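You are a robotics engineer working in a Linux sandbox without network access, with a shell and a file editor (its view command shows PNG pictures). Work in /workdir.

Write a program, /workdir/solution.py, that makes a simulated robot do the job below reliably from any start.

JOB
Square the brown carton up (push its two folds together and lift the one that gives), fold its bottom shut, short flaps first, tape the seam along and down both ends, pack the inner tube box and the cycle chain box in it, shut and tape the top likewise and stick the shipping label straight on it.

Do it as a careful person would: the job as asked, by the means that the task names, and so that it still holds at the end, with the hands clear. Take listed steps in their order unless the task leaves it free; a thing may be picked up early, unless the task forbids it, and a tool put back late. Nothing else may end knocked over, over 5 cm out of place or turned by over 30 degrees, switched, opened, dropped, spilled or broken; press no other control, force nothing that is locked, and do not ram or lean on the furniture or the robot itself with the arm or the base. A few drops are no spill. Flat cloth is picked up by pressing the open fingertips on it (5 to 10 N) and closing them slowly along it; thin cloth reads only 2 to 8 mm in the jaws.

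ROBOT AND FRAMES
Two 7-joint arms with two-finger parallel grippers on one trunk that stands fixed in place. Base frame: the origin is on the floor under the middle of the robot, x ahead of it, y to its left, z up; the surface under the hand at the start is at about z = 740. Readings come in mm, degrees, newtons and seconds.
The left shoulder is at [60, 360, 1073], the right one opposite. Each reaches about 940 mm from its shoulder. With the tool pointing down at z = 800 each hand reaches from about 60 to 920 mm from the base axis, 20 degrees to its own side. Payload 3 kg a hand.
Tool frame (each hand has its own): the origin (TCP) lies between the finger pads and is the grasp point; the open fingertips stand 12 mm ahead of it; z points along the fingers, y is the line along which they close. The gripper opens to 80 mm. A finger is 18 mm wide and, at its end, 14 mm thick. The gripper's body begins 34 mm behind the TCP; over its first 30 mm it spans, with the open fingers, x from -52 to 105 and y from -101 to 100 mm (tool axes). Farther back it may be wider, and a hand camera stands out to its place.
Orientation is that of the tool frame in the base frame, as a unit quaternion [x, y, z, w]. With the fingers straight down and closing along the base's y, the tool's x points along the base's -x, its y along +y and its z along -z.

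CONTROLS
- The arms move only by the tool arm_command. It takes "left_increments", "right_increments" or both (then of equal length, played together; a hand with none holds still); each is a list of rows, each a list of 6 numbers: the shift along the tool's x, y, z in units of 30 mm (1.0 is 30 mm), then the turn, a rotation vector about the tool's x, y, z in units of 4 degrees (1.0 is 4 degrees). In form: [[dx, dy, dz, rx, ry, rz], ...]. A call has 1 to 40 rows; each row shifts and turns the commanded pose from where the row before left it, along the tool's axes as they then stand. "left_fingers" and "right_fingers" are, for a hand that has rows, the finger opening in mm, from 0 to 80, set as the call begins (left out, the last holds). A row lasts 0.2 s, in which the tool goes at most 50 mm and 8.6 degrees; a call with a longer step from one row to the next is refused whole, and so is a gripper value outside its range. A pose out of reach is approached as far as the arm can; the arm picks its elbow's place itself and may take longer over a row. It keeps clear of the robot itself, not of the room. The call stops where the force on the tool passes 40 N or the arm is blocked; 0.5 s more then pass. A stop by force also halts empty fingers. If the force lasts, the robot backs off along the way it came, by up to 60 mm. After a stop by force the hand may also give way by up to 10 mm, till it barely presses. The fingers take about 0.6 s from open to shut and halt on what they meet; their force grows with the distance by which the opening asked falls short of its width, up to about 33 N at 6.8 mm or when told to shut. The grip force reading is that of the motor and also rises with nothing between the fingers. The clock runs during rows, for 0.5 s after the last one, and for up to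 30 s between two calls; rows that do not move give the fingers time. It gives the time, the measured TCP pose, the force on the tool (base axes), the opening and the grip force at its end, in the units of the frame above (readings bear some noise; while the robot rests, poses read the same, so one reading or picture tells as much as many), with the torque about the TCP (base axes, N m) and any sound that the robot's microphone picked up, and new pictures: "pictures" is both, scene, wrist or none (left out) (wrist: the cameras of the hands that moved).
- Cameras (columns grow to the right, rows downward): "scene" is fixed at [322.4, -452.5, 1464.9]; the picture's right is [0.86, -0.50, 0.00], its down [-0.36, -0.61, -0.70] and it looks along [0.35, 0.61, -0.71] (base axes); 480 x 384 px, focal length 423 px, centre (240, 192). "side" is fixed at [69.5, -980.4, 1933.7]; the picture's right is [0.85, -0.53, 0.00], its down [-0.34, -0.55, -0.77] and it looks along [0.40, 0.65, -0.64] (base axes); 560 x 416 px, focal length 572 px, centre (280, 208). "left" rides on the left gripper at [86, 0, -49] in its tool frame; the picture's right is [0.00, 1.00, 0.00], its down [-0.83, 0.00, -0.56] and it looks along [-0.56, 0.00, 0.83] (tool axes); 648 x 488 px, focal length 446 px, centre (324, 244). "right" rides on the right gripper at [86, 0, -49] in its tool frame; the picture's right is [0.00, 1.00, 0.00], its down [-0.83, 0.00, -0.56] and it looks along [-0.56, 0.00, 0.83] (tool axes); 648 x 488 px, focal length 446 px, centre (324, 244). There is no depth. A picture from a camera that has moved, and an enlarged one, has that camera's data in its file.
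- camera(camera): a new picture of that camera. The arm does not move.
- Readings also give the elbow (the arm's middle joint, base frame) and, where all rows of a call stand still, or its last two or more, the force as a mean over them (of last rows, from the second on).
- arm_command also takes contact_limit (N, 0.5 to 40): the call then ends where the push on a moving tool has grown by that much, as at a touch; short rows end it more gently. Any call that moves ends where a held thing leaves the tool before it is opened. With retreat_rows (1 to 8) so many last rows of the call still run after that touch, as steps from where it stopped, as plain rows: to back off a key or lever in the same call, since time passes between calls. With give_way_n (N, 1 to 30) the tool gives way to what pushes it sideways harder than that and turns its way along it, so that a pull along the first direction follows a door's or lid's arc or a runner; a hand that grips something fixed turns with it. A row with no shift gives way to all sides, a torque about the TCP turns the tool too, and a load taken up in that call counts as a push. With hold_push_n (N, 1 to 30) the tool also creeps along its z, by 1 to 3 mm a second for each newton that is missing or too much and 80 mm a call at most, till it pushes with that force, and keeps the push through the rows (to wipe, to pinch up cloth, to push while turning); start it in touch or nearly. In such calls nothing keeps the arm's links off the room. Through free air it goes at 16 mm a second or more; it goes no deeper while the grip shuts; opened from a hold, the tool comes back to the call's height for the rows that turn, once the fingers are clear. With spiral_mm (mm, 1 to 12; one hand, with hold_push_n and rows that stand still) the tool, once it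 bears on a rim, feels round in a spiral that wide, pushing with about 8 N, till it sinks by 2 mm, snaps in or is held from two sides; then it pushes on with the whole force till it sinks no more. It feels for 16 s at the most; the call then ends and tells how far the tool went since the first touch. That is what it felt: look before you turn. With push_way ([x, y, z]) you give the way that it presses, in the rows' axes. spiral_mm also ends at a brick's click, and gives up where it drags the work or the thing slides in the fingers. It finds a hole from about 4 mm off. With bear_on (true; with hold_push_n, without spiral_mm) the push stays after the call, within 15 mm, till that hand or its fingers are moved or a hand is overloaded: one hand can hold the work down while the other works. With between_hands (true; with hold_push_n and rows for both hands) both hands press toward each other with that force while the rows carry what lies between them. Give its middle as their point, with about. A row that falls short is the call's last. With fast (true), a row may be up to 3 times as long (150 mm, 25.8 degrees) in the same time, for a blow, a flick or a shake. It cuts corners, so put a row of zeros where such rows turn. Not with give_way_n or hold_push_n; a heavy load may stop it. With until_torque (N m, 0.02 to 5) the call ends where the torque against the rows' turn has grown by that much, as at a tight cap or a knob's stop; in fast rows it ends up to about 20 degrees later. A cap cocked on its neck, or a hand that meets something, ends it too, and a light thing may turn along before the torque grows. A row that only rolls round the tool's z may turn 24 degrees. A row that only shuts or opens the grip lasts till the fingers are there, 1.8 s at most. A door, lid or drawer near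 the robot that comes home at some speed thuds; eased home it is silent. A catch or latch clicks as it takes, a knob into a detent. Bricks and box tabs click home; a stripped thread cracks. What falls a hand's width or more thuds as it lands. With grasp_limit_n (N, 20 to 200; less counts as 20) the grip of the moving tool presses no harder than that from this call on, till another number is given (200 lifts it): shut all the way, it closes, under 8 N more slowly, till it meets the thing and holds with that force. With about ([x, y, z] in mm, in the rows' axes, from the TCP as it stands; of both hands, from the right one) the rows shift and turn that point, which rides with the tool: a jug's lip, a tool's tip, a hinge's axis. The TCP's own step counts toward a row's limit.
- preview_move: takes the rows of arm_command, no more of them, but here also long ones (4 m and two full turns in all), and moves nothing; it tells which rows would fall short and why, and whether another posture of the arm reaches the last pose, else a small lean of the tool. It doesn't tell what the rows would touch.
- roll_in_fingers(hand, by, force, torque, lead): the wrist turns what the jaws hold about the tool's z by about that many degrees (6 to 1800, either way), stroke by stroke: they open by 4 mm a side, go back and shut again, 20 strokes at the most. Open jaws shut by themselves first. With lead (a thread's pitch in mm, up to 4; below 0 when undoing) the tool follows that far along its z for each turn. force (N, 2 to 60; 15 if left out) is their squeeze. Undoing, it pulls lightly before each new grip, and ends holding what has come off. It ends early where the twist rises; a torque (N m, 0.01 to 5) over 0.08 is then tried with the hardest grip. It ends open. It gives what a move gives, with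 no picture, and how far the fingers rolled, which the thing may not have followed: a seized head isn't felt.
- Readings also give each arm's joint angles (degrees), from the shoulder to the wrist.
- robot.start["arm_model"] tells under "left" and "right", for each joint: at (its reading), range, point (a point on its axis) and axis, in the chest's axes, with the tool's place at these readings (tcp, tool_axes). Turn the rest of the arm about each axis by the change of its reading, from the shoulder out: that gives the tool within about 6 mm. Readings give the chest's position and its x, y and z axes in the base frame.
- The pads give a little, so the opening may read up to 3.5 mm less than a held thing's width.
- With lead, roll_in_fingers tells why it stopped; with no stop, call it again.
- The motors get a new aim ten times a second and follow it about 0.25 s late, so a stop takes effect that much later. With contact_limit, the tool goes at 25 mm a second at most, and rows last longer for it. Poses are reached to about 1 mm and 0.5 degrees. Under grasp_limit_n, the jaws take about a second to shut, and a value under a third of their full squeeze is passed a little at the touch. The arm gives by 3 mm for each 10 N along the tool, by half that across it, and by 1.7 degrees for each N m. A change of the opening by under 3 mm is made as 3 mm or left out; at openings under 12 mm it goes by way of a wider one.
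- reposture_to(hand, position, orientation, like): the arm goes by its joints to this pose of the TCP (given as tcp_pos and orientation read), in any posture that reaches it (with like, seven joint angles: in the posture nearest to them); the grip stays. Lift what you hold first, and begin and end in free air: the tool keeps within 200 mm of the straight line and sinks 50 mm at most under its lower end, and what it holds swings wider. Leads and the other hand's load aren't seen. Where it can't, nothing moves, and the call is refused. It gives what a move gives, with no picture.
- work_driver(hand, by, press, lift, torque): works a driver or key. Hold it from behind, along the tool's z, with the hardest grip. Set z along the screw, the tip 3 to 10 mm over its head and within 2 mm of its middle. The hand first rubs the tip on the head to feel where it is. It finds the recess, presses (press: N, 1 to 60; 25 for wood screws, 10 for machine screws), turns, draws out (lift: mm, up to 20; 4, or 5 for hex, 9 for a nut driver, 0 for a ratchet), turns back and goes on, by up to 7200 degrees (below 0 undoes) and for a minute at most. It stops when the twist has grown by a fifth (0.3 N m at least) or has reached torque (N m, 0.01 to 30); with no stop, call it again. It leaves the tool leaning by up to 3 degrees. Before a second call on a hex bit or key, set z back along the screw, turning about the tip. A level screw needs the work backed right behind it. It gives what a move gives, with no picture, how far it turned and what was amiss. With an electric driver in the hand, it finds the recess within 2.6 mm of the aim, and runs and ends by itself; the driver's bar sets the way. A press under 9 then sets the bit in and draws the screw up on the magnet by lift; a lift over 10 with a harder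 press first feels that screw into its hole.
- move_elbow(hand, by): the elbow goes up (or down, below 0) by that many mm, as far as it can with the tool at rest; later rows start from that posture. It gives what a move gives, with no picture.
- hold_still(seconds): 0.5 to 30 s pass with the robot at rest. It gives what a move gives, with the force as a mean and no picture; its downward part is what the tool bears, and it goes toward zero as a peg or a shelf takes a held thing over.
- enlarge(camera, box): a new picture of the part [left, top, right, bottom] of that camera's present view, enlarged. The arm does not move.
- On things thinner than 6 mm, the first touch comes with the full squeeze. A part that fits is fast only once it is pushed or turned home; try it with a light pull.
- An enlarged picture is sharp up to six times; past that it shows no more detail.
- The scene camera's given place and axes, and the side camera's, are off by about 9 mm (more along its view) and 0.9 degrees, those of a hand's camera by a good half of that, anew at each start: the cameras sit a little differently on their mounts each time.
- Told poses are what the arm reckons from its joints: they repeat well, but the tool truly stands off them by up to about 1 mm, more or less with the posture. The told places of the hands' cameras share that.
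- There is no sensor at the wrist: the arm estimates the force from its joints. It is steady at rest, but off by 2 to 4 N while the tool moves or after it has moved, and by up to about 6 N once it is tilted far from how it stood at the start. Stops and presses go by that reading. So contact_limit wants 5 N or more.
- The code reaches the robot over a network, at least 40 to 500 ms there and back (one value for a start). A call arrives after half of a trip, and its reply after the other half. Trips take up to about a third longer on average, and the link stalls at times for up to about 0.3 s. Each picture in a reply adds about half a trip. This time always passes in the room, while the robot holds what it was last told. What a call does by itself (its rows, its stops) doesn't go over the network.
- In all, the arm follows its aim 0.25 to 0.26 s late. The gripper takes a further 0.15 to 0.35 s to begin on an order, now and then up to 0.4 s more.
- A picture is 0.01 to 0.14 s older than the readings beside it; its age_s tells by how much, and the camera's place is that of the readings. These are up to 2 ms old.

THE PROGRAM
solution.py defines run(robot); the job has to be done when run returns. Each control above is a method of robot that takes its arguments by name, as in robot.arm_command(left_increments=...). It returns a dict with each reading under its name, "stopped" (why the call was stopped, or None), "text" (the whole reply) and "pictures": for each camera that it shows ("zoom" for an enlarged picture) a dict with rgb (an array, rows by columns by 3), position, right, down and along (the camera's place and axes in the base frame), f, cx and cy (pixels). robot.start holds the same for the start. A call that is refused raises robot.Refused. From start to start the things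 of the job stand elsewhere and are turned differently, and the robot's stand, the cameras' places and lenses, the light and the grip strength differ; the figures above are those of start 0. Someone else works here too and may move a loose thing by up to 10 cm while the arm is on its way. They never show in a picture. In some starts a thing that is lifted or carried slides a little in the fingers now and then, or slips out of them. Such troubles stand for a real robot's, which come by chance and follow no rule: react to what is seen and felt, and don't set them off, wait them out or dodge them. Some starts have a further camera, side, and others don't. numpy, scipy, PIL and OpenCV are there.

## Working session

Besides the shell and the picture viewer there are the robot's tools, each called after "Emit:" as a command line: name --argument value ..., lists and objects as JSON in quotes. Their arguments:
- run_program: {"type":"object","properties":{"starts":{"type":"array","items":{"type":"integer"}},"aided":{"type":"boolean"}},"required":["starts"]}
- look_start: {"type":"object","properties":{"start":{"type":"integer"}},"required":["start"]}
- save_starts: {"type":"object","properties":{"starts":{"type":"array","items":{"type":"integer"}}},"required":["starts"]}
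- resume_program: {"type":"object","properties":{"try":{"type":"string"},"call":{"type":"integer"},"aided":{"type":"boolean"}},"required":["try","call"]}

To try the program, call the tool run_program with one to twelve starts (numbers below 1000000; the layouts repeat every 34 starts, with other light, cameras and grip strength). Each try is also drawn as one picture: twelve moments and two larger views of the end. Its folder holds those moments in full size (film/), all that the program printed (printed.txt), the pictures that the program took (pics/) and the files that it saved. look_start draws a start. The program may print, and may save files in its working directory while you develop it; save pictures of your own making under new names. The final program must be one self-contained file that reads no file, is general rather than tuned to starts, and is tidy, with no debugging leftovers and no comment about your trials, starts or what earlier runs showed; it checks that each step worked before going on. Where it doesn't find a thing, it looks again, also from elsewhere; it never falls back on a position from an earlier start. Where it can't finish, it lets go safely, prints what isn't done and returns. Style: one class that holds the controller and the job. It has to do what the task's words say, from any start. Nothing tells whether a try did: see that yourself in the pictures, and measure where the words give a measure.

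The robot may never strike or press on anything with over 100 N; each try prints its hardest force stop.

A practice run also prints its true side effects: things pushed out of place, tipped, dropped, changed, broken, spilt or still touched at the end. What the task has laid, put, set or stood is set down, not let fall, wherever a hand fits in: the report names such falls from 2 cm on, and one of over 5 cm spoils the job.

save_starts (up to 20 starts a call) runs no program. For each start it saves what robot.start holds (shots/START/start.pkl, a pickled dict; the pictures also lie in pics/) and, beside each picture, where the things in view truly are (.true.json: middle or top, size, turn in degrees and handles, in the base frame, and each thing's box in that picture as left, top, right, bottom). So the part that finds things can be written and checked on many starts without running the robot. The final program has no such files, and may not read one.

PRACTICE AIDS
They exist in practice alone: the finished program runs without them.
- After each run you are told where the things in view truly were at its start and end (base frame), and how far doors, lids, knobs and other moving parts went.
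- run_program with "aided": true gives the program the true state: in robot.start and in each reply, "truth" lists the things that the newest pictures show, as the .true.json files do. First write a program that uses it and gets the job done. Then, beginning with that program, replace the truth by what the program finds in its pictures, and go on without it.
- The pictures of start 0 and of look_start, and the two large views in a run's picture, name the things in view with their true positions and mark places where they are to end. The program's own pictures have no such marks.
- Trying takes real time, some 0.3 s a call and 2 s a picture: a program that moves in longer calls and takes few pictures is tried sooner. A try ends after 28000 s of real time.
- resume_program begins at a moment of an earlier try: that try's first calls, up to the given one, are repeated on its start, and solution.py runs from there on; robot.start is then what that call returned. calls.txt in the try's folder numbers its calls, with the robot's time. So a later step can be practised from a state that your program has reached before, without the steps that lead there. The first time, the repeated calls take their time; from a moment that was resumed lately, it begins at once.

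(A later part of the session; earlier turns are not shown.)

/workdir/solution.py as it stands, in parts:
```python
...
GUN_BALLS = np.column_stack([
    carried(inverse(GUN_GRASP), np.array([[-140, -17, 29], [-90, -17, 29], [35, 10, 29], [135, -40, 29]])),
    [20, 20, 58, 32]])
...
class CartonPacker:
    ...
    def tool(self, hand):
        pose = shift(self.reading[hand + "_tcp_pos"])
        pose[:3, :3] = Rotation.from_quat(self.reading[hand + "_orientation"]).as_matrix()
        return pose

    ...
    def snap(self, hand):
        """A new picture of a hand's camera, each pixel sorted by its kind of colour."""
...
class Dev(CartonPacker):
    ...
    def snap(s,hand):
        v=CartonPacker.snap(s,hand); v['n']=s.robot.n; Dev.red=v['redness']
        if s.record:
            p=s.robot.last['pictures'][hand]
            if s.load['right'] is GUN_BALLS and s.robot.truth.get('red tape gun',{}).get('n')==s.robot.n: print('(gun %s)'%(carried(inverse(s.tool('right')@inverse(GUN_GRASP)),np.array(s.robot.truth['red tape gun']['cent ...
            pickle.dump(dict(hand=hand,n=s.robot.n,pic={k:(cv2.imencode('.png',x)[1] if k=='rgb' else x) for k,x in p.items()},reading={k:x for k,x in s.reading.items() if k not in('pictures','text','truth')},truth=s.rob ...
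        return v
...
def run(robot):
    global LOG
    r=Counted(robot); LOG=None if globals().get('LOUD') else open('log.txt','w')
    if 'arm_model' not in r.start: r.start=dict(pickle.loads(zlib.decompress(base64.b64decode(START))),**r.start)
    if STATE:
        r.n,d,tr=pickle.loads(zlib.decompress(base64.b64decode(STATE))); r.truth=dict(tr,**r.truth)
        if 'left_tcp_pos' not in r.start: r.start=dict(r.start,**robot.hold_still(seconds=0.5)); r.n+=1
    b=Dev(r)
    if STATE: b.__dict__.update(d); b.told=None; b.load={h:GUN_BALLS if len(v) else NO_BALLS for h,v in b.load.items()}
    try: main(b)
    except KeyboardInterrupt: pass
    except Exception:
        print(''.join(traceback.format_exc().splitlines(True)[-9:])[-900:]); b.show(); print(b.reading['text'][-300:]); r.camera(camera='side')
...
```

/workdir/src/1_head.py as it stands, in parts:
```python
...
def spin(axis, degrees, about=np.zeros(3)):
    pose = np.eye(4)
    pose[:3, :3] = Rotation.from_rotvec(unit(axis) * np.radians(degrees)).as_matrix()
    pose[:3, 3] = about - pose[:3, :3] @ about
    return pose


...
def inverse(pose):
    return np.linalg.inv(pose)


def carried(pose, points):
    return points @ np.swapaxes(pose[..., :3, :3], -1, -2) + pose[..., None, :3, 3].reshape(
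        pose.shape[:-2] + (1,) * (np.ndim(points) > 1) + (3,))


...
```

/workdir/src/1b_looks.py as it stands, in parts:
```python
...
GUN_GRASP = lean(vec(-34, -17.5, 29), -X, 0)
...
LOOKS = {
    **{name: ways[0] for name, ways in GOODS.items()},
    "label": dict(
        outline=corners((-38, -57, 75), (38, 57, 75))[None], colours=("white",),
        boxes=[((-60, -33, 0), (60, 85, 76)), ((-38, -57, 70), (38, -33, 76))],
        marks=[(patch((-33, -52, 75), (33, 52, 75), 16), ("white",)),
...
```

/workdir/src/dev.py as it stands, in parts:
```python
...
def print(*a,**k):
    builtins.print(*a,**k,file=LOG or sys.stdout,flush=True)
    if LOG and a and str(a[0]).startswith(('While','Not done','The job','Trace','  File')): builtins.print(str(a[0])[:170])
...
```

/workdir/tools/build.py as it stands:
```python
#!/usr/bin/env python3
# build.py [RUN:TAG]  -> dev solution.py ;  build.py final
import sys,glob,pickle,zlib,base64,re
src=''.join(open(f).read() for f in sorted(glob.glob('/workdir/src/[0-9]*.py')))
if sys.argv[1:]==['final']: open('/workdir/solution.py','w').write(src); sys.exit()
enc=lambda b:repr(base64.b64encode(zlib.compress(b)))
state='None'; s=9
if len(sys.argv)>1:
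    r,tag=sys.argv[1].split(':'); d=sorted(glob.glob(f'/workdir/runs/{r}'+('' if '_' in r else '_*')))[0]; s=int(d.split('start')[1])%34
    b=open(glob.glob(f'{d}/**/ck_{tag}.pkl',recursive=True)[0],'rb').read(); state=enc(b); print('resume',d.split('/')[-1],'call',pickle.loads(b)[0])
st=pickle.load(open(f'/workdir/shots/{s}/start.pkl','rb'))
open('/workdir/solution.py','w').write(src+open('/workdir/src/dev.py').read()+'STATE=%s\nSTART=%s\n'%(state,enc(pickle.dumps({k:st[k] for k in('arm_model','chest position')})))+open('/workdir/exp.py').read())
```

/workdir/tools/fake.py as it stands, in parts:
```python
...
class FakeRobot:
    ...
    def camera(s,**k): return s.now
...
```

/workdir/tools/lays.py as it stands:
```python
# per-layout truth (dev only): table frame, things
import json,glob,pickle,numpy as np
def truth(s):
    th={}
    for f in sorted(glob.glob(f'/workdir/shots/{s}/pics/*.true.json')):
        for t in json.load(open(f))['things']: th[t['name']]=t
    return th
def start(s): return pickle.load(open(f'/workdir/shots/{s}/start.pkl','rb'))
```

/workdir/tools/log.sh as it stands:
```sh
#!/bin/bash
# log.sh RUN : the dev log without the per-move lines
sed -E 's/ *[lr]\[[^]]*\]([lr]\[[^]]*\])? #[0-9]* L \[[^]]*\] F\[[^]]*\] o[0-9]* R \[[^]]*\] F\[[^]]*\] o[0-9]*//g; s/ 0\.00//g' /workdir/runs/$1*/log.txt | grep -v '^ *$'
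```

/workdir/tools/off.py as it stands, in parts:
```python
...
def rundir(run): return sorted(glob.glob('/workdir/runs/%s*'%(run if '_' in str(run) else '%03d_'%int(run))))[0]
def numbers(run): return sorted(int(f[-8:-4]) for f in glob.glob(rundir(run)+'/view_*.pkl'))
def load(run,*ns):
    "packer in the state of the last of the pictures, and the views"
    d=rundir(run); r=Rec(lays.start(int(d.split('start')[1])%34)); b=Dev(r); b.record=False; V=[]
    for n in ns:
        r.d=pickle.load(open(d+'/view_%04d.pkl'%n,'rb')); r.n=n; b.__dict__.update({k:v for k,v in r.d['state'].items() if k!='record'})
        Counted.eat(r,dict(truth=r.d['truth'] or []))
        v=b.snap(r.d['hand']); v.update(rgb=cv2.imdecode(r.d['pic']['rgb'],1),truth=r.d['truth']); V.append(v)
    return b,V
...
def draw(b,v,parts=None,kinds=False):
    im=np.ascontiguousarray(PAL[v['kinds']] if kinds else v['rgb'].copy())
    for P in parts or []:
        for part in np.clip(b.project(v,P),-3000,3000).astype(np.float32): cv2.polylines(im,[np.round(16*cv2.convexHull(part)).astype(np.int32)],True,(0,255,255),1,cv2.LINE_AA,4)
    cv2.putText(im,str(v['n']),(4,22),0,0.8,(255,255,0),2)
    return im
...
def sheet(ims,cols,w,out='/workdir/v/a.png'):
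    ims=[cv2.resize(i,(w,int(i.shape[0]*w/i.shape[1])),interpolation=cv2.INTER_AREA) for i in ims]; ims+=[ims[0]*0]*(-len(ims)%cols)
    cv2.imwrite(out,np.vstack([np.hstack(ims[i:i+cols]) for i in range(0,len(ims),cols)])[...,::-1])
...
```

Emit:
resume_program --try "091_start95" --call 166 --aided true

```text
start 95: the program ran to its end; ended at 536 s after 75 calls; force stops 0; side effects: spares gun is still touched; picture: runs/092_start95/film.png
truly, at the start (base frame, mm): inner tube box middle [775.0, -56.0, 764.0], turned -166.0 degrees; brown carton inside top [640.0, -344.0, 818.0], turned -127.0 degrees; cycle chain box middle [641.0, -112.0, 756.0], turned 58.0 degrees; shipping label middle [841.0, -168.0, 815.0], turned -136.0 degrees; brown carton back bottom flap middle [514.0, -437.0, 751.0], turned to 0.0 degrees (shut 90.0, open 0.0); brown carton right bottom flap middle [496.0, -467.0, 744.0], turned to -0.0 degrees (shut 90.0, open 0.0); brown carton back wall middle [581.0, -488.0, 751.0], turned to 178.0 degrees (shut 90.0, open 0.0); brown carton right wall middle [559.0, -516.0, 744.0], turned to 2.0 degrees (shut 90.0, open 0.0); brown carton front bottom flap middle [604.0, -317.0, 742.0], turned to 0.0 degrees (shut 90.0, open 0.0); brown carton left bottom flap middle [629.0, -292.0, 748.0], turned to 0.0 degrees (shut 90.0, open 0.0); red tape gun middle [367.0, -625.0, 769.0], turned -40.0 degrees; brown carton back top flap middle [647.0, -538.0, 751.0], turned to 0.0 degrees (shut 90.0, open 0.0); brown carton left wall middle [692.0, -340.0, 748.0], turned to 2.0 degrees (shut 90.0, open 0.0); brown carton right top flap middle [623.0, -564.0, 744.0], turned to -0.0 degrees (shut 90.0, open 0.0); brown carton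 front top flap middle [738.0, -419.0, 742.0], turned to 0.0 degrees (shut 90.0, open 0.0); brown carton left top flap middle [756.0, -388.0, 748.0], turned to 0.0 degrees (shut 90.0, open 0.0)
truly, at the end (base frame, mm): brown carton middle [580.0, -383.0, 861.0], turned -2.0 degrees; inner tube box middle [775.0, -56.0, 764.0], turned -166.0 degrees; brown carton inside top [583.0, -306.0, 901.0], turned -2.0 degrees; cycle chain box middle [641.0, -112.0, 756.0], turned 58.0 degrees; shipping label middle [841.0, -168.0, 815.0], turned -136.0 degrees; red tape gun middle [850.0, -317.0, 1113.0], turned 176.0 degrees; brown carton left bottom flap middle [512.0, -305.0, 904.0], turned to 88.8 degrees (shut 90.0, open 0.0); brown carton front bottom flap middle [581.0, -353.0, 930.0], turned to 52.4 degrees (shut 90.0, open 0.0); brown carton back bottom flap middle [591.0, -260.0, 930.0], turned to 53.1 degrees (shut 90.0, open 0.0); brown carton left wall middle [474.0, -302.0, 861.0], turned to 87.4 degrees (shut 90.0, open 0.0); brown carton back wall middle [592.0, -230.0, 861.0], turned to 92.6 degrees (shut 90.0, open 0.0); brown carton left top flap middle [474.0, -302.0, 782.0], turned to 0.0 degrees (shut 90.0, open 0.0); brown carton front top flap middle [580.0, -382.0, 778.0], turned to 0.8 degrees (shut 90.0, open 0.0); brown carton back top flap middle [592.0, -231.0, 778.0], turned to 1.5 degrees (shut 90.0, open 0.0); label feeder middle [859.0, -187.0, 777.0], turned -136.0 degrees
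truly, parts that move: brown carton back bottom flap turns from 90 (shut) to 0 (open) degrees: 0 at the start, -2 to 90.3 on the way, 53.1 at the end; brown carton right bottom flap turns from 90 (shut) to 0 (open) degrees: -0 at the start, -0 to 115.7 on the way, 88.8 at the end; brown carton back wall turns from 90 (shut) to 0 (open) degrees: 178 at the start, 45 to 178 on the way, 92.6 at the end; brown carton right wall turns from 90 (shut) to 0 (open) degrees: 2 at the start, 2 to 135 on the way, 87.4 at the end; brown carton front bottom flap turns from 90 (shut) to 0 (open) degrees: 0 at the start, -2.9 to 90.3 on the way, 52.4 at the end; brown carton left bottom flap turns from 90 (shut) to 0 (open) degrees: 0 at the start, 0 to 115.6 on the way, 88.8 at the end; brown carton back top flap turns from 90 (shut) to 0 (open) degrees: 0 at the start, 0 to 3 on the way, 1.5 at the end; brown carton left wall turns from 90 (shut) to 0 (open) degrees: 2 at the start, 2 to 135 on the way, 87.4 at the end
<tape  [1.2 0.5] 0.1>  take the tape gun: 0/1 score 16 #176 {112/117}182 t479.3 [-1.2 -0.4 -0.3] y_z -0.00 x_z 0.01 tq [39. 31.  2.] o 22.0 F 22.0 [ 1.3  0.5 -5.3]
184 t481.9 [-1.1 -0.4  0.8] y_z -0.00 x_z -0.01 tq [46. 49. -5.] o 22.0 F 21.8 [ 1.5 -0.3 -3. ]
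186 t483.4 [-1.3  0.1 -0.1] y_z 0.00 x_z -0.04 tq [26. 24.  5.] o 22.0 F 22.1 [ 1.1  0.9 -4.6]
188 t485.0 [-1.9 -0.4 -0.3] y_z 0.01 x_z -0.07 tq [ 31.  30. -12.] o 22.0 F 21.5 [ 1.3  0.2 -4.8]
190 t486.5 [-1.2 -0.2  0.6] y_z 0.02 x_z -0.09 tq [23. 51. -1.] o 22.0 F 22.2 [ 1.6 -1.5 -4.5]
192 t488.0 [-1.4  0.1  0. ] y_z 0.03 x_z -0.12 tq [19. 36. 17.] o 22.0 F 22.2 [ 0.4 -0.6 -2.9]
194 t489.6 [-1.2  0.   0.7] y_z 0.04 x_z -0.15 tq [32. 37. 12.] o 22.0 F 21.7 [ 1.6  0.3 -3.6]
196 t491.1 [-0.6 -0.9  0.1] y_z 0.05 x_z -0.18 tq [34.  8.  3.] o 22.0 F 21.7 [ 0.6  1.4 -3.7]
198 t492.7 [-1.   0.5 -0.3] y_z 0.07 x_z -0.21 tq [38. 10.  3.] o 22.0 F 22.4 [ 0.7  1.7 -4.5]
200 t494.2 [-1.   0.2 -0. ] y_z 0.09 x_z -0.24 tq [27. 25. 13.] o 22.0 F 22.2 [ 0.6 -0.5 -3.1]
202 t495.7 [-1.2 -0.4  0.6] y_z 0.11 x_z -0.28 tq [17. 19. -8.] o 22.0 F 22.1 [ 0.4  0.9 -4.5]
204 t497.3 [-0.8  0.4  0.3] y_z 0.14 x_z -0.31 tq [27. 21.  6.] o 22.0 F 21.5 [ 1.6  0.4 -4.2]
206 t498.8 [-1.2 -0.2  0.6] y_z 0.16 x_z -0.35 tq [32. 18. -4.] o 22.0 F 22.2 [ 0.7  1.  -5.3]
209 t501.4 [-1.5  0.1  0.5] y_z 0.23 x_z -0.41 tq [24. 38.  4.] o 22.0 F 21.9 [ 1.1 -0.4 -2.9]
213 t505.2 [-1.7 -0.4 -0.6] y_z 0.31 x_z -0.43 tq [26. 31. 11.] o 22.0 F 22.1 [ 1.2  0.1 -4.7]
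217 t508.9 [-1.8 -0.2 -0.9] y_z 0.33 x_z -0.27 tq [56. 11. 16.] o 22.0 F 21.9 [ 2.1  0.9 -2.6]
221 t512.6 [-0.8  0.1 -0.3] y_z 0.34 x_z -0.09 tq [27.  4. 10.] o 22.0 F 22.3 [ 0.8  1.2 -4. ]
225 t516.5 [-0.9 -0.2  0. ] y_z 0.32 x_z 0.10 tq [33. 24. 12.] o 22.0 F 21.9 [ 1.   0.7 -4.5]
229 t520.4 [-0.9 -0.3 -1.1] y_z 0.20 x_z 0.48 tq [24. 13. 28.] o 22.0 F 21.7 [ 0.6 -0.4 -4.7]
233 t525.4 [-1.8 -0.5 -0.3] y_z -0.25 x_z 0.93 tq [-0. -3. 47.] o 22.0 F 22.1 [ 0.1  1.5 -5.1]
237 t530.7 [-1.3  0.2 -0.5] y_z -0.37 x_z 0.93 tq [-30.  -1.  41.] o 22.0 F 21.8 [-1.   0.1 -4.1]
  tape: 2/9 score 4 #240 end [-0.8 -0.4 -1.6] y_z -0.38 x_z 0.93 tq [-21.  -9.  37.] o 22.0 F 21.8 [ 0.   0.8 -4. ]
```

```bash
cd /workdir && cat > /tmp/g.py <<'E'
import sys; sys.path.insert(0,'/workdir/tools')
from off import *
import re
G=[]
for n in numbers('091_start95'):
    d=pickle.load(open(rundir('091_start95')+'/view_%04d.pkl'%n,'rb'))
    if len(d['state']['load']['right']): G.append((n,d['hand']))
print(G)
E
python3 /tmp/g.py
```

```text
[(221, 'left'), (387, 'left'), (502, 'left'), (617, 'left'), (735, 'left'), (1050, 'left'), (1158, 'left'), (1269, 'left'), (1370, 'left'), (1485, 'left'), (1596, 'left'), (1710, 'left')]
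```

```bash
cd /workdir && cat > exp.py <<'E'
LOUD=True
def main(b):
    b.load['right']=GUN_BALLS
    b.snap('right'); b.snap('left'); b.robot.camera(camera='side'); print(b.robot.truth['red tape gun'], b.tool('right'))
E
python3 tools/build.py 091_start95:166; sed -i 's/^    if STATE:$/    if STATE:/' solution.py
```

```text
resume 091_start95 call 166
```

Emit:
resume_program --try "091_start95" --call 221 --aided true

```text
start 95: the program ran to its end; ended at 537 s after 5 calls; force stops 0; side effects: spares gun is still touched; picture: runs/093_start95/film.png
truly, at the start (base frame, mm): inner tube box middle [775.0, -56.0, 764.0], turned -166.0 degrees; brown carton inside top [640.0, -344.0, 818.0], turned -127.0 degrees; cycle chain box middle [641.0, -112.0, 756.0], turned 58.0 degrees; shipping label middle [841.0, -168.0, 815.0], turned -136.0 degrees; brown carton back bottom flap middle [514.0, -437.0, 751.0], turned to 0.0 degrees (shut 90.0, open 0.0); brown carton right bottom flap middle [496.0, -467.0, 744.0], turned to -0.0 degrees (shut 90.0, open 0.0); brown carton back wall middle [581.0, -488.0, 751.0], turned to 178.0 degrees (shut 90.0, open 0.0); brown carton right wall middle [559.0, -516.0, 744.0], turned to 2.0 degrees (shut 90.0, open 0.0); brown carton front bottom flap middle [604.0, -317.0, 742.0], turned to 0.0 degrees (shut 90.0, open 0.0); brown carton left bottom flap middle [629.0, -292.0, 748.0], turned to 0.0 degrees (shut 90.0, open 0.0); red tape gun middle [367.0, -625.0, 769.0], turned -40.0 degrees; brown carton back top flap middle [647.0, -538.0, 751.0], turned to 0.0 degrees (shut 90.0, open 0.0); brown carton left wall middle [692.0, -340.0, 748.0], turned to 2.0 degrees (shut 90.0, open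 0.0); brown carton right top flap middle [623.0, -564.0, 744.0], turned to -0.0 degrees (shut 90.0, open 0.0); brown carton front top flap middle [738.0, -419.0, 742.0], turned to 0.0 degrees (shut 90.0, open 0.0); brown carton left top flap middle [756.0, -388.0, 748.0], turned to 0.0 degrees (shut 90.0, open 0.0)
truly, at the end (base frame, mm): brown carton middle [580.0, -383.0, 861.0], turned -2.0 degrees; inner tube box middle [775.0, -56.0, 764.0], turned -166.0 degrees; brown carton inside top [583.0, -306.0, 901.0], turned -2.0 degrees; cycle chain box middle [641.0, -112.0, 756.0], turned 58.0 degrees; shipping label middle [841.0, -168.0, 815.0], turned -136.0 degrees; red tape gun middle [850.0, -318.0, 1111.0], turned 176.0 degrees; brown carton left bottom flap middle [512.0, -305.0, 904.0], turned to 88.8 degrees (shut 90.0, open 0.0); brown carton front bottom flap middle [581.0, -353.0, 930.0], turned to 52.4 degrees (shut 90.0, open 0.0); brown carton back bottom flap middle [591.0, -260.0, 930.0], turned to 53.1 degrees (shut 90.0, open 0.0); brown carton left wall middle [474.0, -302.0, 861.0], turned to 87.4 degrees (shut 90.0, open 0.0); brown carton right bottom flap middle [660.0, -308.0, 904.0], turned to 88.8 degrees (shut 90.0, open 0.0); brown carton back wall middle [592.0, -230.0, 861.0], turned to 92.6 degrees (shut 90.0, open 0.0); brown carton right wall middle [698.0, -310.0, 861.0], turned to 87.4 degrees (shut 90.0, open 0.0); brown carton left top flap middle [474.0, -302.0, 782.0], turned to 0.0 degrees (shut 90.0, open 0.0); brown carton front top flap middle [580.0, -382.0, 778.0], turned to 0.8 degrees (shut 90.0, open 0.0); brown carton back top flap middle [592.0, -231.0, 778.0], turned to 1.5 degrees (shut 90.0, open 0.0)
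truly, parts that move: brown carton back bottom flap turns from 90 (shut) to 0 (open) degrees: 0 at the start, 0 to 53.1 on the way, 53.1 at the end; brown carton right bottom flap turns from 90 (shut) to 0 (open) degrees: -0 at the start, -0 to 88.8 on the way, 88.8 at the end; brown carton back wall turns from 90 (shut) to 0 (open) degrees: 178 at the start, 92.6 to 178 on the way, 92.6 at the end; brown carton right wall turns from 90 (shut) to 0 (open) degrees: 2 at the start, 2 to 87.4 on the way, 87.4 at the end; brown carton front bottom flap turns from 90 (shut) to 0 (open) degrees: 0 at the start, 0 to 52.4 on the way, 52.4 at the end; brown carton left bottom flap turns from 90 (shut) to 0 (open) degrees: 0 at the start, 0 to 88.8 on the way, 88.8 at the end; brown carton back top flap turns from 90 (shut) to 0 (open) degrees: 0 at the start, 0 to 1.5 on the way, 1.5 at the end; brown carton left wall turns from 90 (shut) to 0 (open) degrees: 2 at the start, 2 to 87.4 on the way, 87.4 at the end
(gun [0.  0.  0.8])(gun [0.  0.  0.8]){'name': 'red tape gun', 'centre': [850.0, -318.0, 1111.0], 'size': [307.0, 125.0, 58.0], 'yaw': 176.0, 'tilt': 91, 'foot_top_z': [945.0, 1277.0], 'handles': [[869.0, -319.0, 1204.0]], 'n': 171} [[   0.4    0.9    0.   846.5]
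 [  -0.    -0.     1.  -317.1]
 [   0.9   -0.4    0.  1149.1]
 [   0.     0.     0.     1. ]]
```

```bash
cd /workdir && ls runs/091_start95/ | grep view | sed 's/view_//;s/.pkl//' | tr '\n' ' '; python3 tools/off.py 091_start95 3 640 1095p 1100p 1104p 1206p 1212p 1216p 2>&1 | tail -3
```

```text
0005 0008 0011 0014 0017 0020 0026 0028 0032 0034 0038 0047 0049 0054 0056 0070 0072 0078 0089 0091 0096 0098 0107 0109 0114 0116 0142 0144 0150 0152 0164 0166 0169 0172 0178 0221 0267 0272 0274 0278 0280 0283 0286 0290 0299 0301 0304 0307 0310 0313 0318 0330 0337 0339 0342 0345 0349 0387 0438 0443 0445 0449 0451 0454 0457 0461 0502 0550 0554 0556 0561 0567 0569 0572 0575 0581 0617 0664 0668 0670 0675 0679 0681 0684 0687 0693 0735 0800 0804 0806 0811 0817 0821 0823 0828 0830 0844 0846 0852 0866 0868 0872 0874 0878 0891 0895 0897 0901 0903 0908 0921 0926 0928 0932 0934 0944 0946 0951 0953 0980 0982 0988 0990 1002 1004 1007 1010 1014 1050 1089 1093 1095 1100 1106 1108 1111 1114 1119 1158 1200 1204 1206 1211 1218 1220 1223 1226 1233 1269 1313 1317 1319 1324 1328 1330 1333 1336 1341 1370 1416 1420 1422 1428 1432 1434 1437 1440 1445 1485 1530 1534 1536 1541 1547 1549 1552 1555 1561 1596 1640 1644 1646 1651 1655 1657 1660 1663 1668 1710 1752 1756 1758 1763 1769 1771     r.d=pickle.load(open(d+'/view_%04d.pkl'%n,'rb')); r.n=n; b.__dict__.update({k:v for k,v in r.d['state'].items() if k!='record'})
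                    ~~~~^^^^^^^^^^^^^^^^^^^^^^^^^^^
FileNotFoundError: [Errno 2] No such file or directory: '/workdir/runs/091_start95/view_1104.pkl'
```

```bash
cd /workdir && python3 tools/off.py 091_start95 3 640 811p 817p 1093p 1095p 1100p 1211p 2>&1 | tail -3
```

```text
(no output)
```

View /workdir/v/a.png

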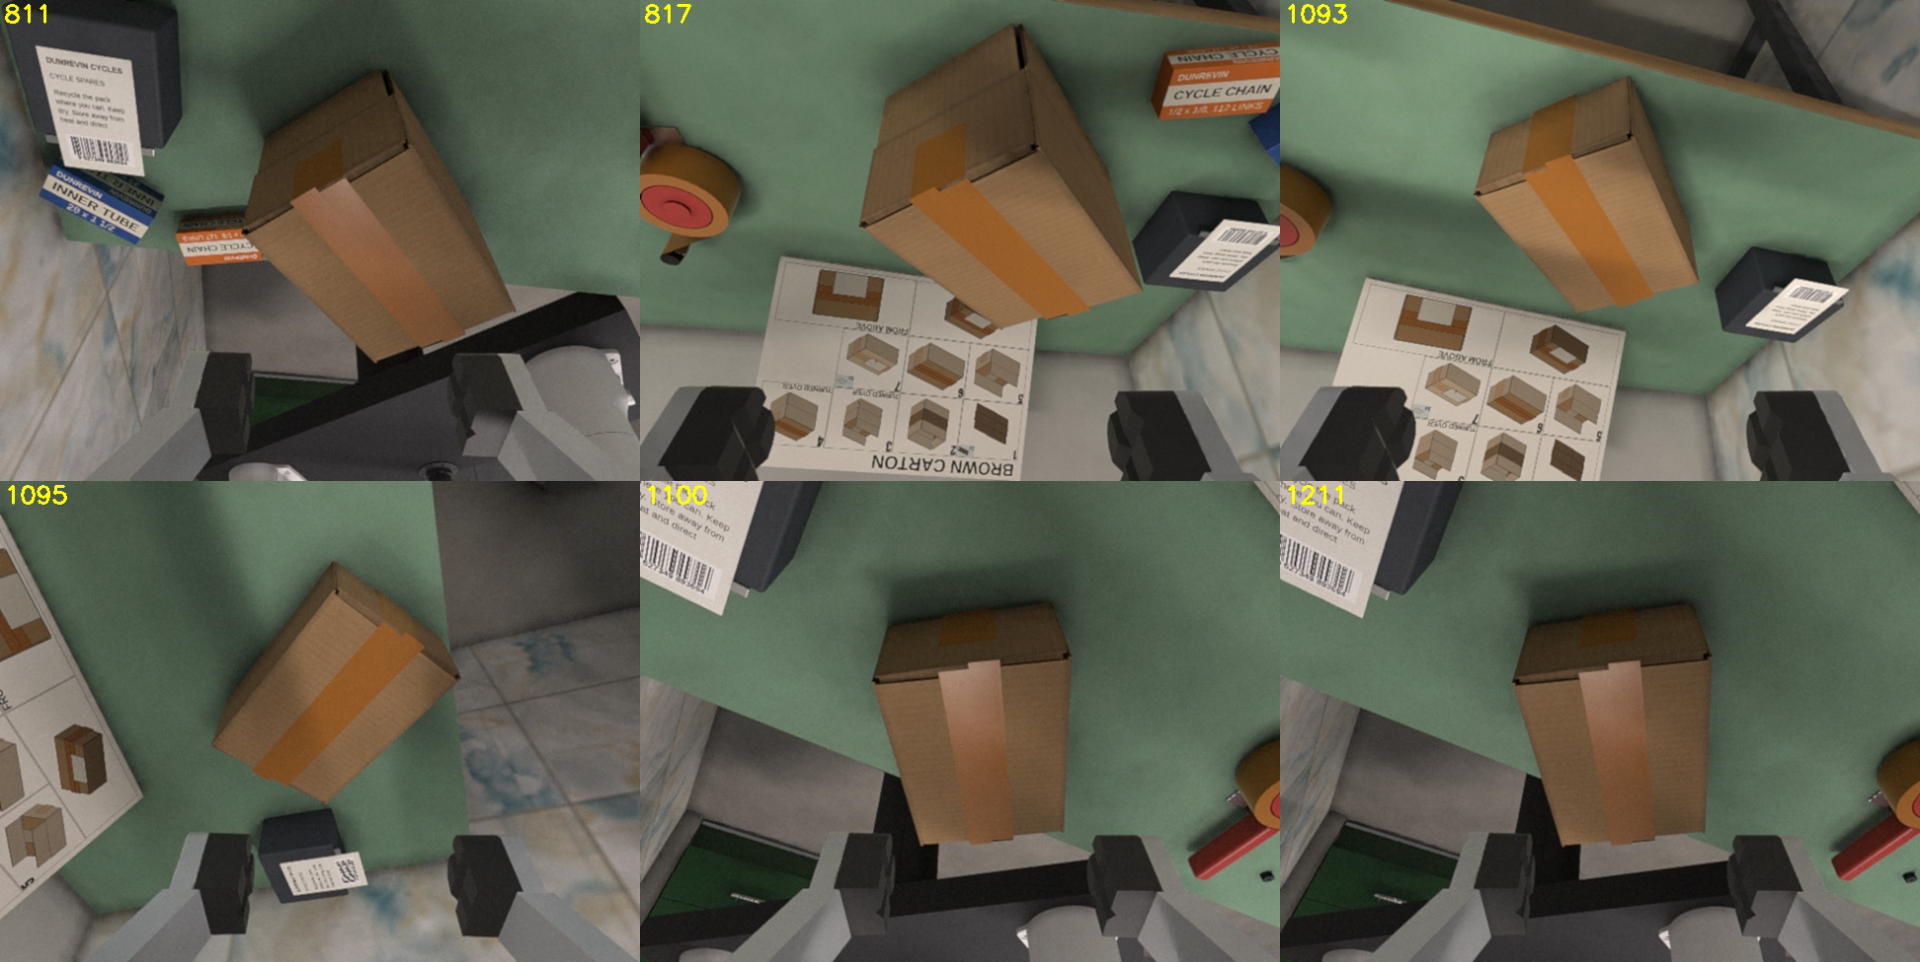

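```bash
cd /workdir && for r in runs/081_start* runs/089_start* runs/090_start* runs/091_start*; do tools/log.sh $(basename $r) | grep -o 'tape the seam.*put the' | sed -E 's/\{[0-9/]*\}//; s/tape the seam: //; s/put the//; s/\(gun[^)]*\)//; s/rip/r/g; s/\[l [^]]*\]/L/g' | sed "s/^/$(basename $r | sed 's/_start/:/') /" ; done | grep -v '^091:95' | cut -c1-200
```

```text
081:12 8/9 score 8 #212 L(r1)[r 5.1>5.1 +0mm o+0.3](r2)(r1)[r 5.7>10.0 +2mm o+0.0](r1)(r6)(r1)L(r1)[r 4.8>6.2 +2mm o+0.0](r2)(snap1)  
081:12 8/9 score 6 #343 L(r1)[r 4.0>5.6 +3mm o+0.3](r2)(r1)[r -0.8>10.3 +6mm o+0.0](r1)(r6)(r1)L(r1)[r 1.4>4.3 +7mm o+0.3](r2)(snap1)  
081:12 8/9 score 2 #411 L(r1)[r 3.8>4.4 +3mm o+0.3](r1)(r1)[r -0.8>9.3 +6mm o+0.0](r1)(r6)(r1)L(r1)[r 0.8>5.6 +8mm o+0.3](r2)(snap1)  
081:12 8/9 score 8 #538 L(r1)[r 6.2>6.2 +0mm o+0.3](r2)(r1)[r 0.4>10.5 +5mm o+0.0](r1)(r6)(r1)L(r1)[r 6.3>6.3 +0mm o+0.0](r1)(snap1)  
081:14 8/9 score 7 #217 L(r1)[r 3.5>3.3 +3mm o+0.4](r1)[r 0.5>10.2 +4mm o+0.0](r1)(r6)(r1)L(r1)[r 2.0>4.7 +6mm o+0.7](r2)(snap1)  
081:14 2/9 score 7 #567 L(r1)[r 4.9>4.9 +0mm o+0.4](r1 snap1)[r 9.0>9.0 +0mm o+0.0](r1)(r6)(r1)L(r1)[r 5.1>5.1 +0mm o+0.7](r3 snap1)(r1)(snap1)  
081:14 2/9 score 7 #681 L(r1)[r 3.5>3.3 +3mm o+0.4](r1)(r1)[r 2.5>11.0 +4mm o+0.0](r1)(r6)(r1)L(r1)[r 3.7>6.4 +3mm o+0.2](r3 snap1)(r1)(snap1)  
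081:17 0/9 score 17 #188 L(r1)[r 7.7>7.7 +0mm o+0.3](r2)(r1)[r 11.2>11.2 +0mm o+0.0](r1)(r6)(r1)L(r1)[r 4.4>6.8 +3mm o+0.0](r2)(snap1)  
081:17 0/9 score 17 #250 L(r1)[r 6.2>6.2 +0mm o+0.0](r2)(r1)[r 2.4>9.5 +4mm o+0.0](r1)(r6)(r1)L(r1)[r 4.7>6.2 +2mm o+0.0](r2)(snap1)  
081:17 0/9 score 15 #333 L(r1)[r 7.0>7.0 +0mm o+0.0](r2)(r1)[r 0.6>10.6 +6mm o+0.0](r1)(r6)(r1)L(r1)[r 3.5>5.2 +3mm o+0.0](r2)(snap1)  
081:17 0/9 score 17 #400 L(r1)[r 7.4>7.4 +0mm o+0.0](r2)(r1)[r 2.2>9.3 +4mm o+0.0](r1)(r6)(r1)L(r1)[r 4.6>5.6 +2mm o+0.0](r1)(snap1)  
081:17 0/9 score 16 #466 L(r1)[r 6.4>6.4 +0mm o+0.3](r2)(r1)[r 6.0>9.4 +2mm o+0.0](r1)(r6)(r1)L(r1)[r 6.0>6.0 +0mm o+0.0](r2)(snap1)  
081:17 0/9 score 15 #537 L(r1)[r 8.0>8.0 +0mm o+0.3](r2)(r1)[r 2.4>10.4 +4mm o+0.0](r1)(r6)(r1)L(r1)[r 1.4>5.8 +4mm o+0.0](r1)(snap1)  
081:19 0/9 score 7 #195 L(r1)[r 5.4>5.4 +0mm o+0.1](r2)(r1)[r 2.9>9.4 +4mm o+0.0](r1)(r6)(r1)L(r1)[r 4.5>4.6 +3mm o+0.3](r1)(snap1)  
081:19 0/9 score 11 #547 L(r1)[r 5.2>5.2 +0mm o+0.3](r2)(r1)[r 6.0>9.3 +2mm o+0.0](r1)(r6)(r1)L(r1)[r 4.5>5.0 +3mm o+0.1](r2 snap1)(snap1)  
081:3 0/9 score 7 #185 L(r1)[r 8.5>8.5 +0mm o+0.2](r2)(r1)[r 9.0>9.0 +0mm o+0.0](r1)(r6)(r1)L(r1)[r 3.2>6.0 +4mm o+0.0](r2)(snap1)  
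081:3 6/9 score 11 #446 L(r1)[r 7.3>7.3 +0mm o+0.0](r2)(r1)[r 2.6>8.9 +4mm o+0.0](r1)(r6)(r1)L(r1)[r 2.9>5.2 +4mm o+0.0](r2)(r3 snap3)(snap1)  
081:41 0/9 score 16 #181 L(r1)[r 5.7>5.7 +0mm o+0.2](r2)(r1)[r 4.6>9.0 +3mm o+0.0](r1)(r6)(r1)L(r1)[r 5.1>5.1 +0mm o+0.0](r1)(snap1)  
081:41 0/9 score 15 #245 L(r1)[r 5.8>5.8 +0mm o+0.2](r2)(r1)[r 2.3>9.1 +4mm o+0.0](r1)(r6)(r1)L(r1)[r 3.4>5.0 +4mm o+0.0](r2)(snap1)  
081:41 0/9 score 16 #308 L(r1)[r 7.1>7.1 +0mm o+0.2](r2)(r1)[r -0.8>10.5 +6mm o+0.0](r1)(r6)(r1)L(r1)[r 2.3>6.0 +7mm o+0.0](r2)(snap1)  
081:41 0/9 score 16 #375 L(r1)[r 5.3>5.3 +0mm o+0.2](r2)(r1)[r 1.4>8.7 +4mm o+0.0](r1)(r6)(r1)L(r1)[r 4.6>6.0 +2mm o+0.0](r2)(snap1)  
081:41 0/9 score 17 #441 L(r1)[r 6.3>6.3 +0mm o+0.2](r2)(r1)[r 4.4>9.3 +3mm o+0.0](r1)(r6)(r1)L(r1)[r 4.9>6.3 +2mm o+0.0](r1)(snap1)  
081:41 0/9 score 17 #506 L(r1)[r 6.0>6.0 +0mm o+0.2](r2)(r1)[r 1.0>9.0 +4mm o+0.0](r1)(r6)(r1)L(r1)[r 5.9>5.9 +0mm o+0.0](r2)(snap1)  
081:41 0/9 score 17 #573 L(r1)[r 6.9>6.9 +0mm o+0.2](r2)(r1)[r -0.1>11.7 +6mm o+0.0](r1)(r6)(r1)L(r1)[r 3.3>6.1 +6mm o+0.2](r2)(snap1)  
081:5 0/9 score 8 #189 L(r1)[r 6.3>6.3 +0mm o+0.1](r2)(r1)[r 5.3>10.0 +3mm o+0.0](r1)(r6)(r1)L(r1)[r 5.9>5.9 +0mm o+0.1](r2)(snap1)  
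081:5 6/9 score 11 #455 L(r1)[r 6.2>6.2 +0mm o+0.1](r2)(r1)[r 0.8>8.8 +4mm o+0.0](r1)(r6)(r1)L(r1)[r 4.6>5.0 +2mm o+0.1](r3 snap1)(snap1)  
089:35 6/9 score 16 #231 L(r1)[r 5.4>5.4 +0mm o+0.2](r2)(r1)[r 5.3>11.6 +3mm o+0.0](r1)(r6)(r1)L(r1)[r 5.8>5.8 +0mm o+0.4](r1)(snap1)  
089:35 0/9 score 7 #477 L(r1)[r 5.7>5.7 +0mm o+0.4](r2)(r1)[r 10.0>10.0 +0mm o+0.0](r1)(r6)(r1)L(r1)[r 5.7>5.7 +0mm o+0.2](r3 snap1)(snap1)  
089:38 0/9 score 9 #207 L(r1)[r 4.5>5.1 +3mm o+0.2](r2)(r1)[r 8.1>11.0 +1mm o+0.0](r1)(r6)(r1)L(r1)[r 5.6>5.6 +0mm o+0.0](r2)(snap1)  
089:38 0/9 score 7 #543 L(r1)[r 4.9>4.8 +4mm o+0.5](r2)(r1)[r 8.0>10.7 +1mm o+0.0](r1)(r6)(r1)L(r1)[r 0.9>5.3 +7mm o+0.1](r3 snap1)(snap1)  
089:46 8/9 score 5 #212 L(r1)[r 6.8>6.8 +0mm o+0.2](r2)(r1)[r 3.2>9.9 +4mm o+0.0](r1)(r6)(r1)L(r1)[r 4.0>6.2 +6mm o+0.4](r1)(snap1)  
089:46 2/9 score 7 #476 L(r1)[r 6.6>6.6 +0mm o+0.2](r2)(r1)[r 0.4>10.3 +4mm o+0.0](r1)(r6)(r1)L(r1)[r 5.0>6.0 +2mm o+0.0](r2)(r1 snap1)(snap1)  
090:24 2/9 score 3 #186 L(r1)[r 6.7>6.7 +0mm o+0.0](r2)(r1)[r 9.2>9.2 +0mm o+0.0](r1)(r6)(r1)L(r1)[r 6.2>6.2 +0mm o+0.0](r2)(snap1)  
090:24 8/9 score 7 #247 L(r1)[r 6.6>6.6 +0mm o+0.0](r2)(r1)[r 7.8>9.6 +1mm o+0.0](r1)(r6)(r1)L(r1)[r 6.2>6.2 +0mm o+0.0](r2)(snap1)  
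090:51 0/9 score 13 #184 L(r1)[r 7.4>7.4 +0mm o+0.0](r2)(r1)[r 8.5>9.7 +1mm o+0.0](r1)(r6)(r1)L(r1)[r 6.3>6.3 +0mm o+0.0](r2)(snap1)  
090:51 0/9 score 9 #514 L(r1)[r 6.9>6.9 +0mm o+0.0](r2)(r1)[r 6.7>9.2 +2mm o+0.0](r1)(r6)(r1)L(r1)[r 4.7>7.3 +2mm o+0.0](r1)(r2 snap2)(r1 snap2)  
090:61 2/9 score 7 #186 L(r1)[r 6.6>6.6 +0mm o+0.3](r2)(r1)[r 9.6>9.6 +0mm o+0.0](r1)(r6)(r1)L(r1)[r 5.5>5.5 +0mm o+0.0](r2)(snap1)  
090:61 2/9 score 7 #433 L(r1)[r 6.7>6.7 +0mm o+0.3](r2)(r1)[r 9.4>9.4 +0mm o+0.0](r1)(r6)(r1)L(r1)[r 5.4>5.4 +0mm o+0.0](r1)(snap1)  
090:63 2/9 score 1 #204 L(r1)[r 6.1>6.1 +0mm o+0.2](r2)(r1)[r 10.4>10.4 +0mm o+0.0](r1)(r6)(r1)L(r1)[r 7.0>7.0 +0mm o+0.1](r1)(snap1)  
090:63 2/9 score 7 #460 L(r2 snap1)[r 6.4>6.4 +0mm o+0.3](r2 snap1)(r1)[r 11.7>11.7 +0mm o+0.0](r1)(r6)(r1)L(r1)[r 5.9>5.9 +0mm o+0.0](r1)(r2 snap2)(r1 snap2)  
091:24 2/9 score 4 #192 L(r1)[r 7.0>7.0 +0mm o+0.0](r2)(r1)[r 12.0>12.0 +0mm o+0.0](r1)(r6)(r1)L(r1)[r 5.6>5.6 +0mm o+0.0](r1)(snap1)  
091:24 2/9 score 0 #446 L(r1)[r 7.3>7.3 +0mm o+0.0](r2)(r1)[r 10.1>10.1 +0mm o+0.0](r1)(r6)(r1)L(r1)[r 5.5>5.5 +0mm o+0.0](r2 snap1)(snap1)  
091:54 6/9 score 13 #199 L(r1)[r 3.3>4.7 +4mm o+0.5](r2)(r1)[r 3.6>10.0 +3mm o+0.0](r1)(r6)(r1)L(r1)[r 2.3>5.6 +7mm o+0.4](r2)(snap1)  
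091:54 0/9 score 9 #557 L(r1)[r 5.1>5.1 +0mm o+0.3](r1)(r1)[r 6.2>10.9 +2mm o+0.0](r1)(r6)(r1)L(r1)[r 4.6>5.2 +2mm o+0.1](r3 snap1)(snap1)  
091:56 0/9 score 18 #183 L(r1)[r 7.2>7.2 +0mm o+0.3](r2)(r1)[r 5.4>10.1 +3mm o+0.0](r1)(r6)(r1)L(r1)[r 3.3>6.3 +6mm o+0.0](r2)(snap1)  
091:56 0/9 score 2 #426 L(r1)[r 6.6>6.6 +0mm o+0.3](r2)(r1)[r 1.3>10.2 +5mm o+0.0](r1)(r7)(r1)L(r1)[r 3.2>5.2 +4mm o+0.0](r3 snap1)(snap1)  
091:57 0/9 score 14 #195 L(r1)[r 3.2>3.2 +0mm o+0.4](r1)[r 4.5>10.7 +3mm o+0.0](r1)(r6)(r1)L(r1)[r 3.0>4.7 +4mm o+0.8](r1)(snap1)  
091:57 0/9 score 11 #504 L(r1)[r 4.1>4.1 +0mm o+0.4](r1)[r 4.8>10.3 +3mm o+0.1](r1)(r5)(r1)L(r1)[r 5.8>5.8 +0mm o+0.1](r3 snap1)(snap1)  
091:59 0/9 score 12 #205 L(r1)[r 6.0>6.0 +0mm o+0.2](r2)(r1)[r 6.0>9.7 +2mm o+0.0](r1)(r6)(r1)L(r1)[r 2.9>5.1 +4mm o+0.2](r1)(snap1)  
091:59 0/9 score 10 #488 L(r1)[r 5.3>5.3 +0mm o+0.4](r2)(r1)[r 7.4>9.4 +2mm o+0.0](r1)(r6)(r1)L(r1)[r 6.1>6.1 +0mm o+0.2](r1)(r2 snap2)(r1 snap2)  
```

```bash
cd /workdir && ls runs/093_start95/ && cat > /tmp/g.py <<'E'
import sys; sys.path.insert(0,'/workdir/tools')
from off import *
ns=numbers('093_start95'); b,V=load('093_start95',*ns)
v=V[0]; G=b.tool('right')@inverse(GUN_GRASP); O=LOOKS['tape gun']['outline']
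ims=[draw(b,v,[carried(G@spin(Y,d,GUN_GRASP[:3,3]),O)]) for d in (0,18)]+[draw(b,v,None,True),draw(b,V[1],[carried(G,O)])]
sheet(ims,2,648)
E
python3 /tmp/g.py
```

```text
calls.txt
film
film.png
pics
printed.txt
solution.py
view_0168.pkl
view_0170.pkl
```

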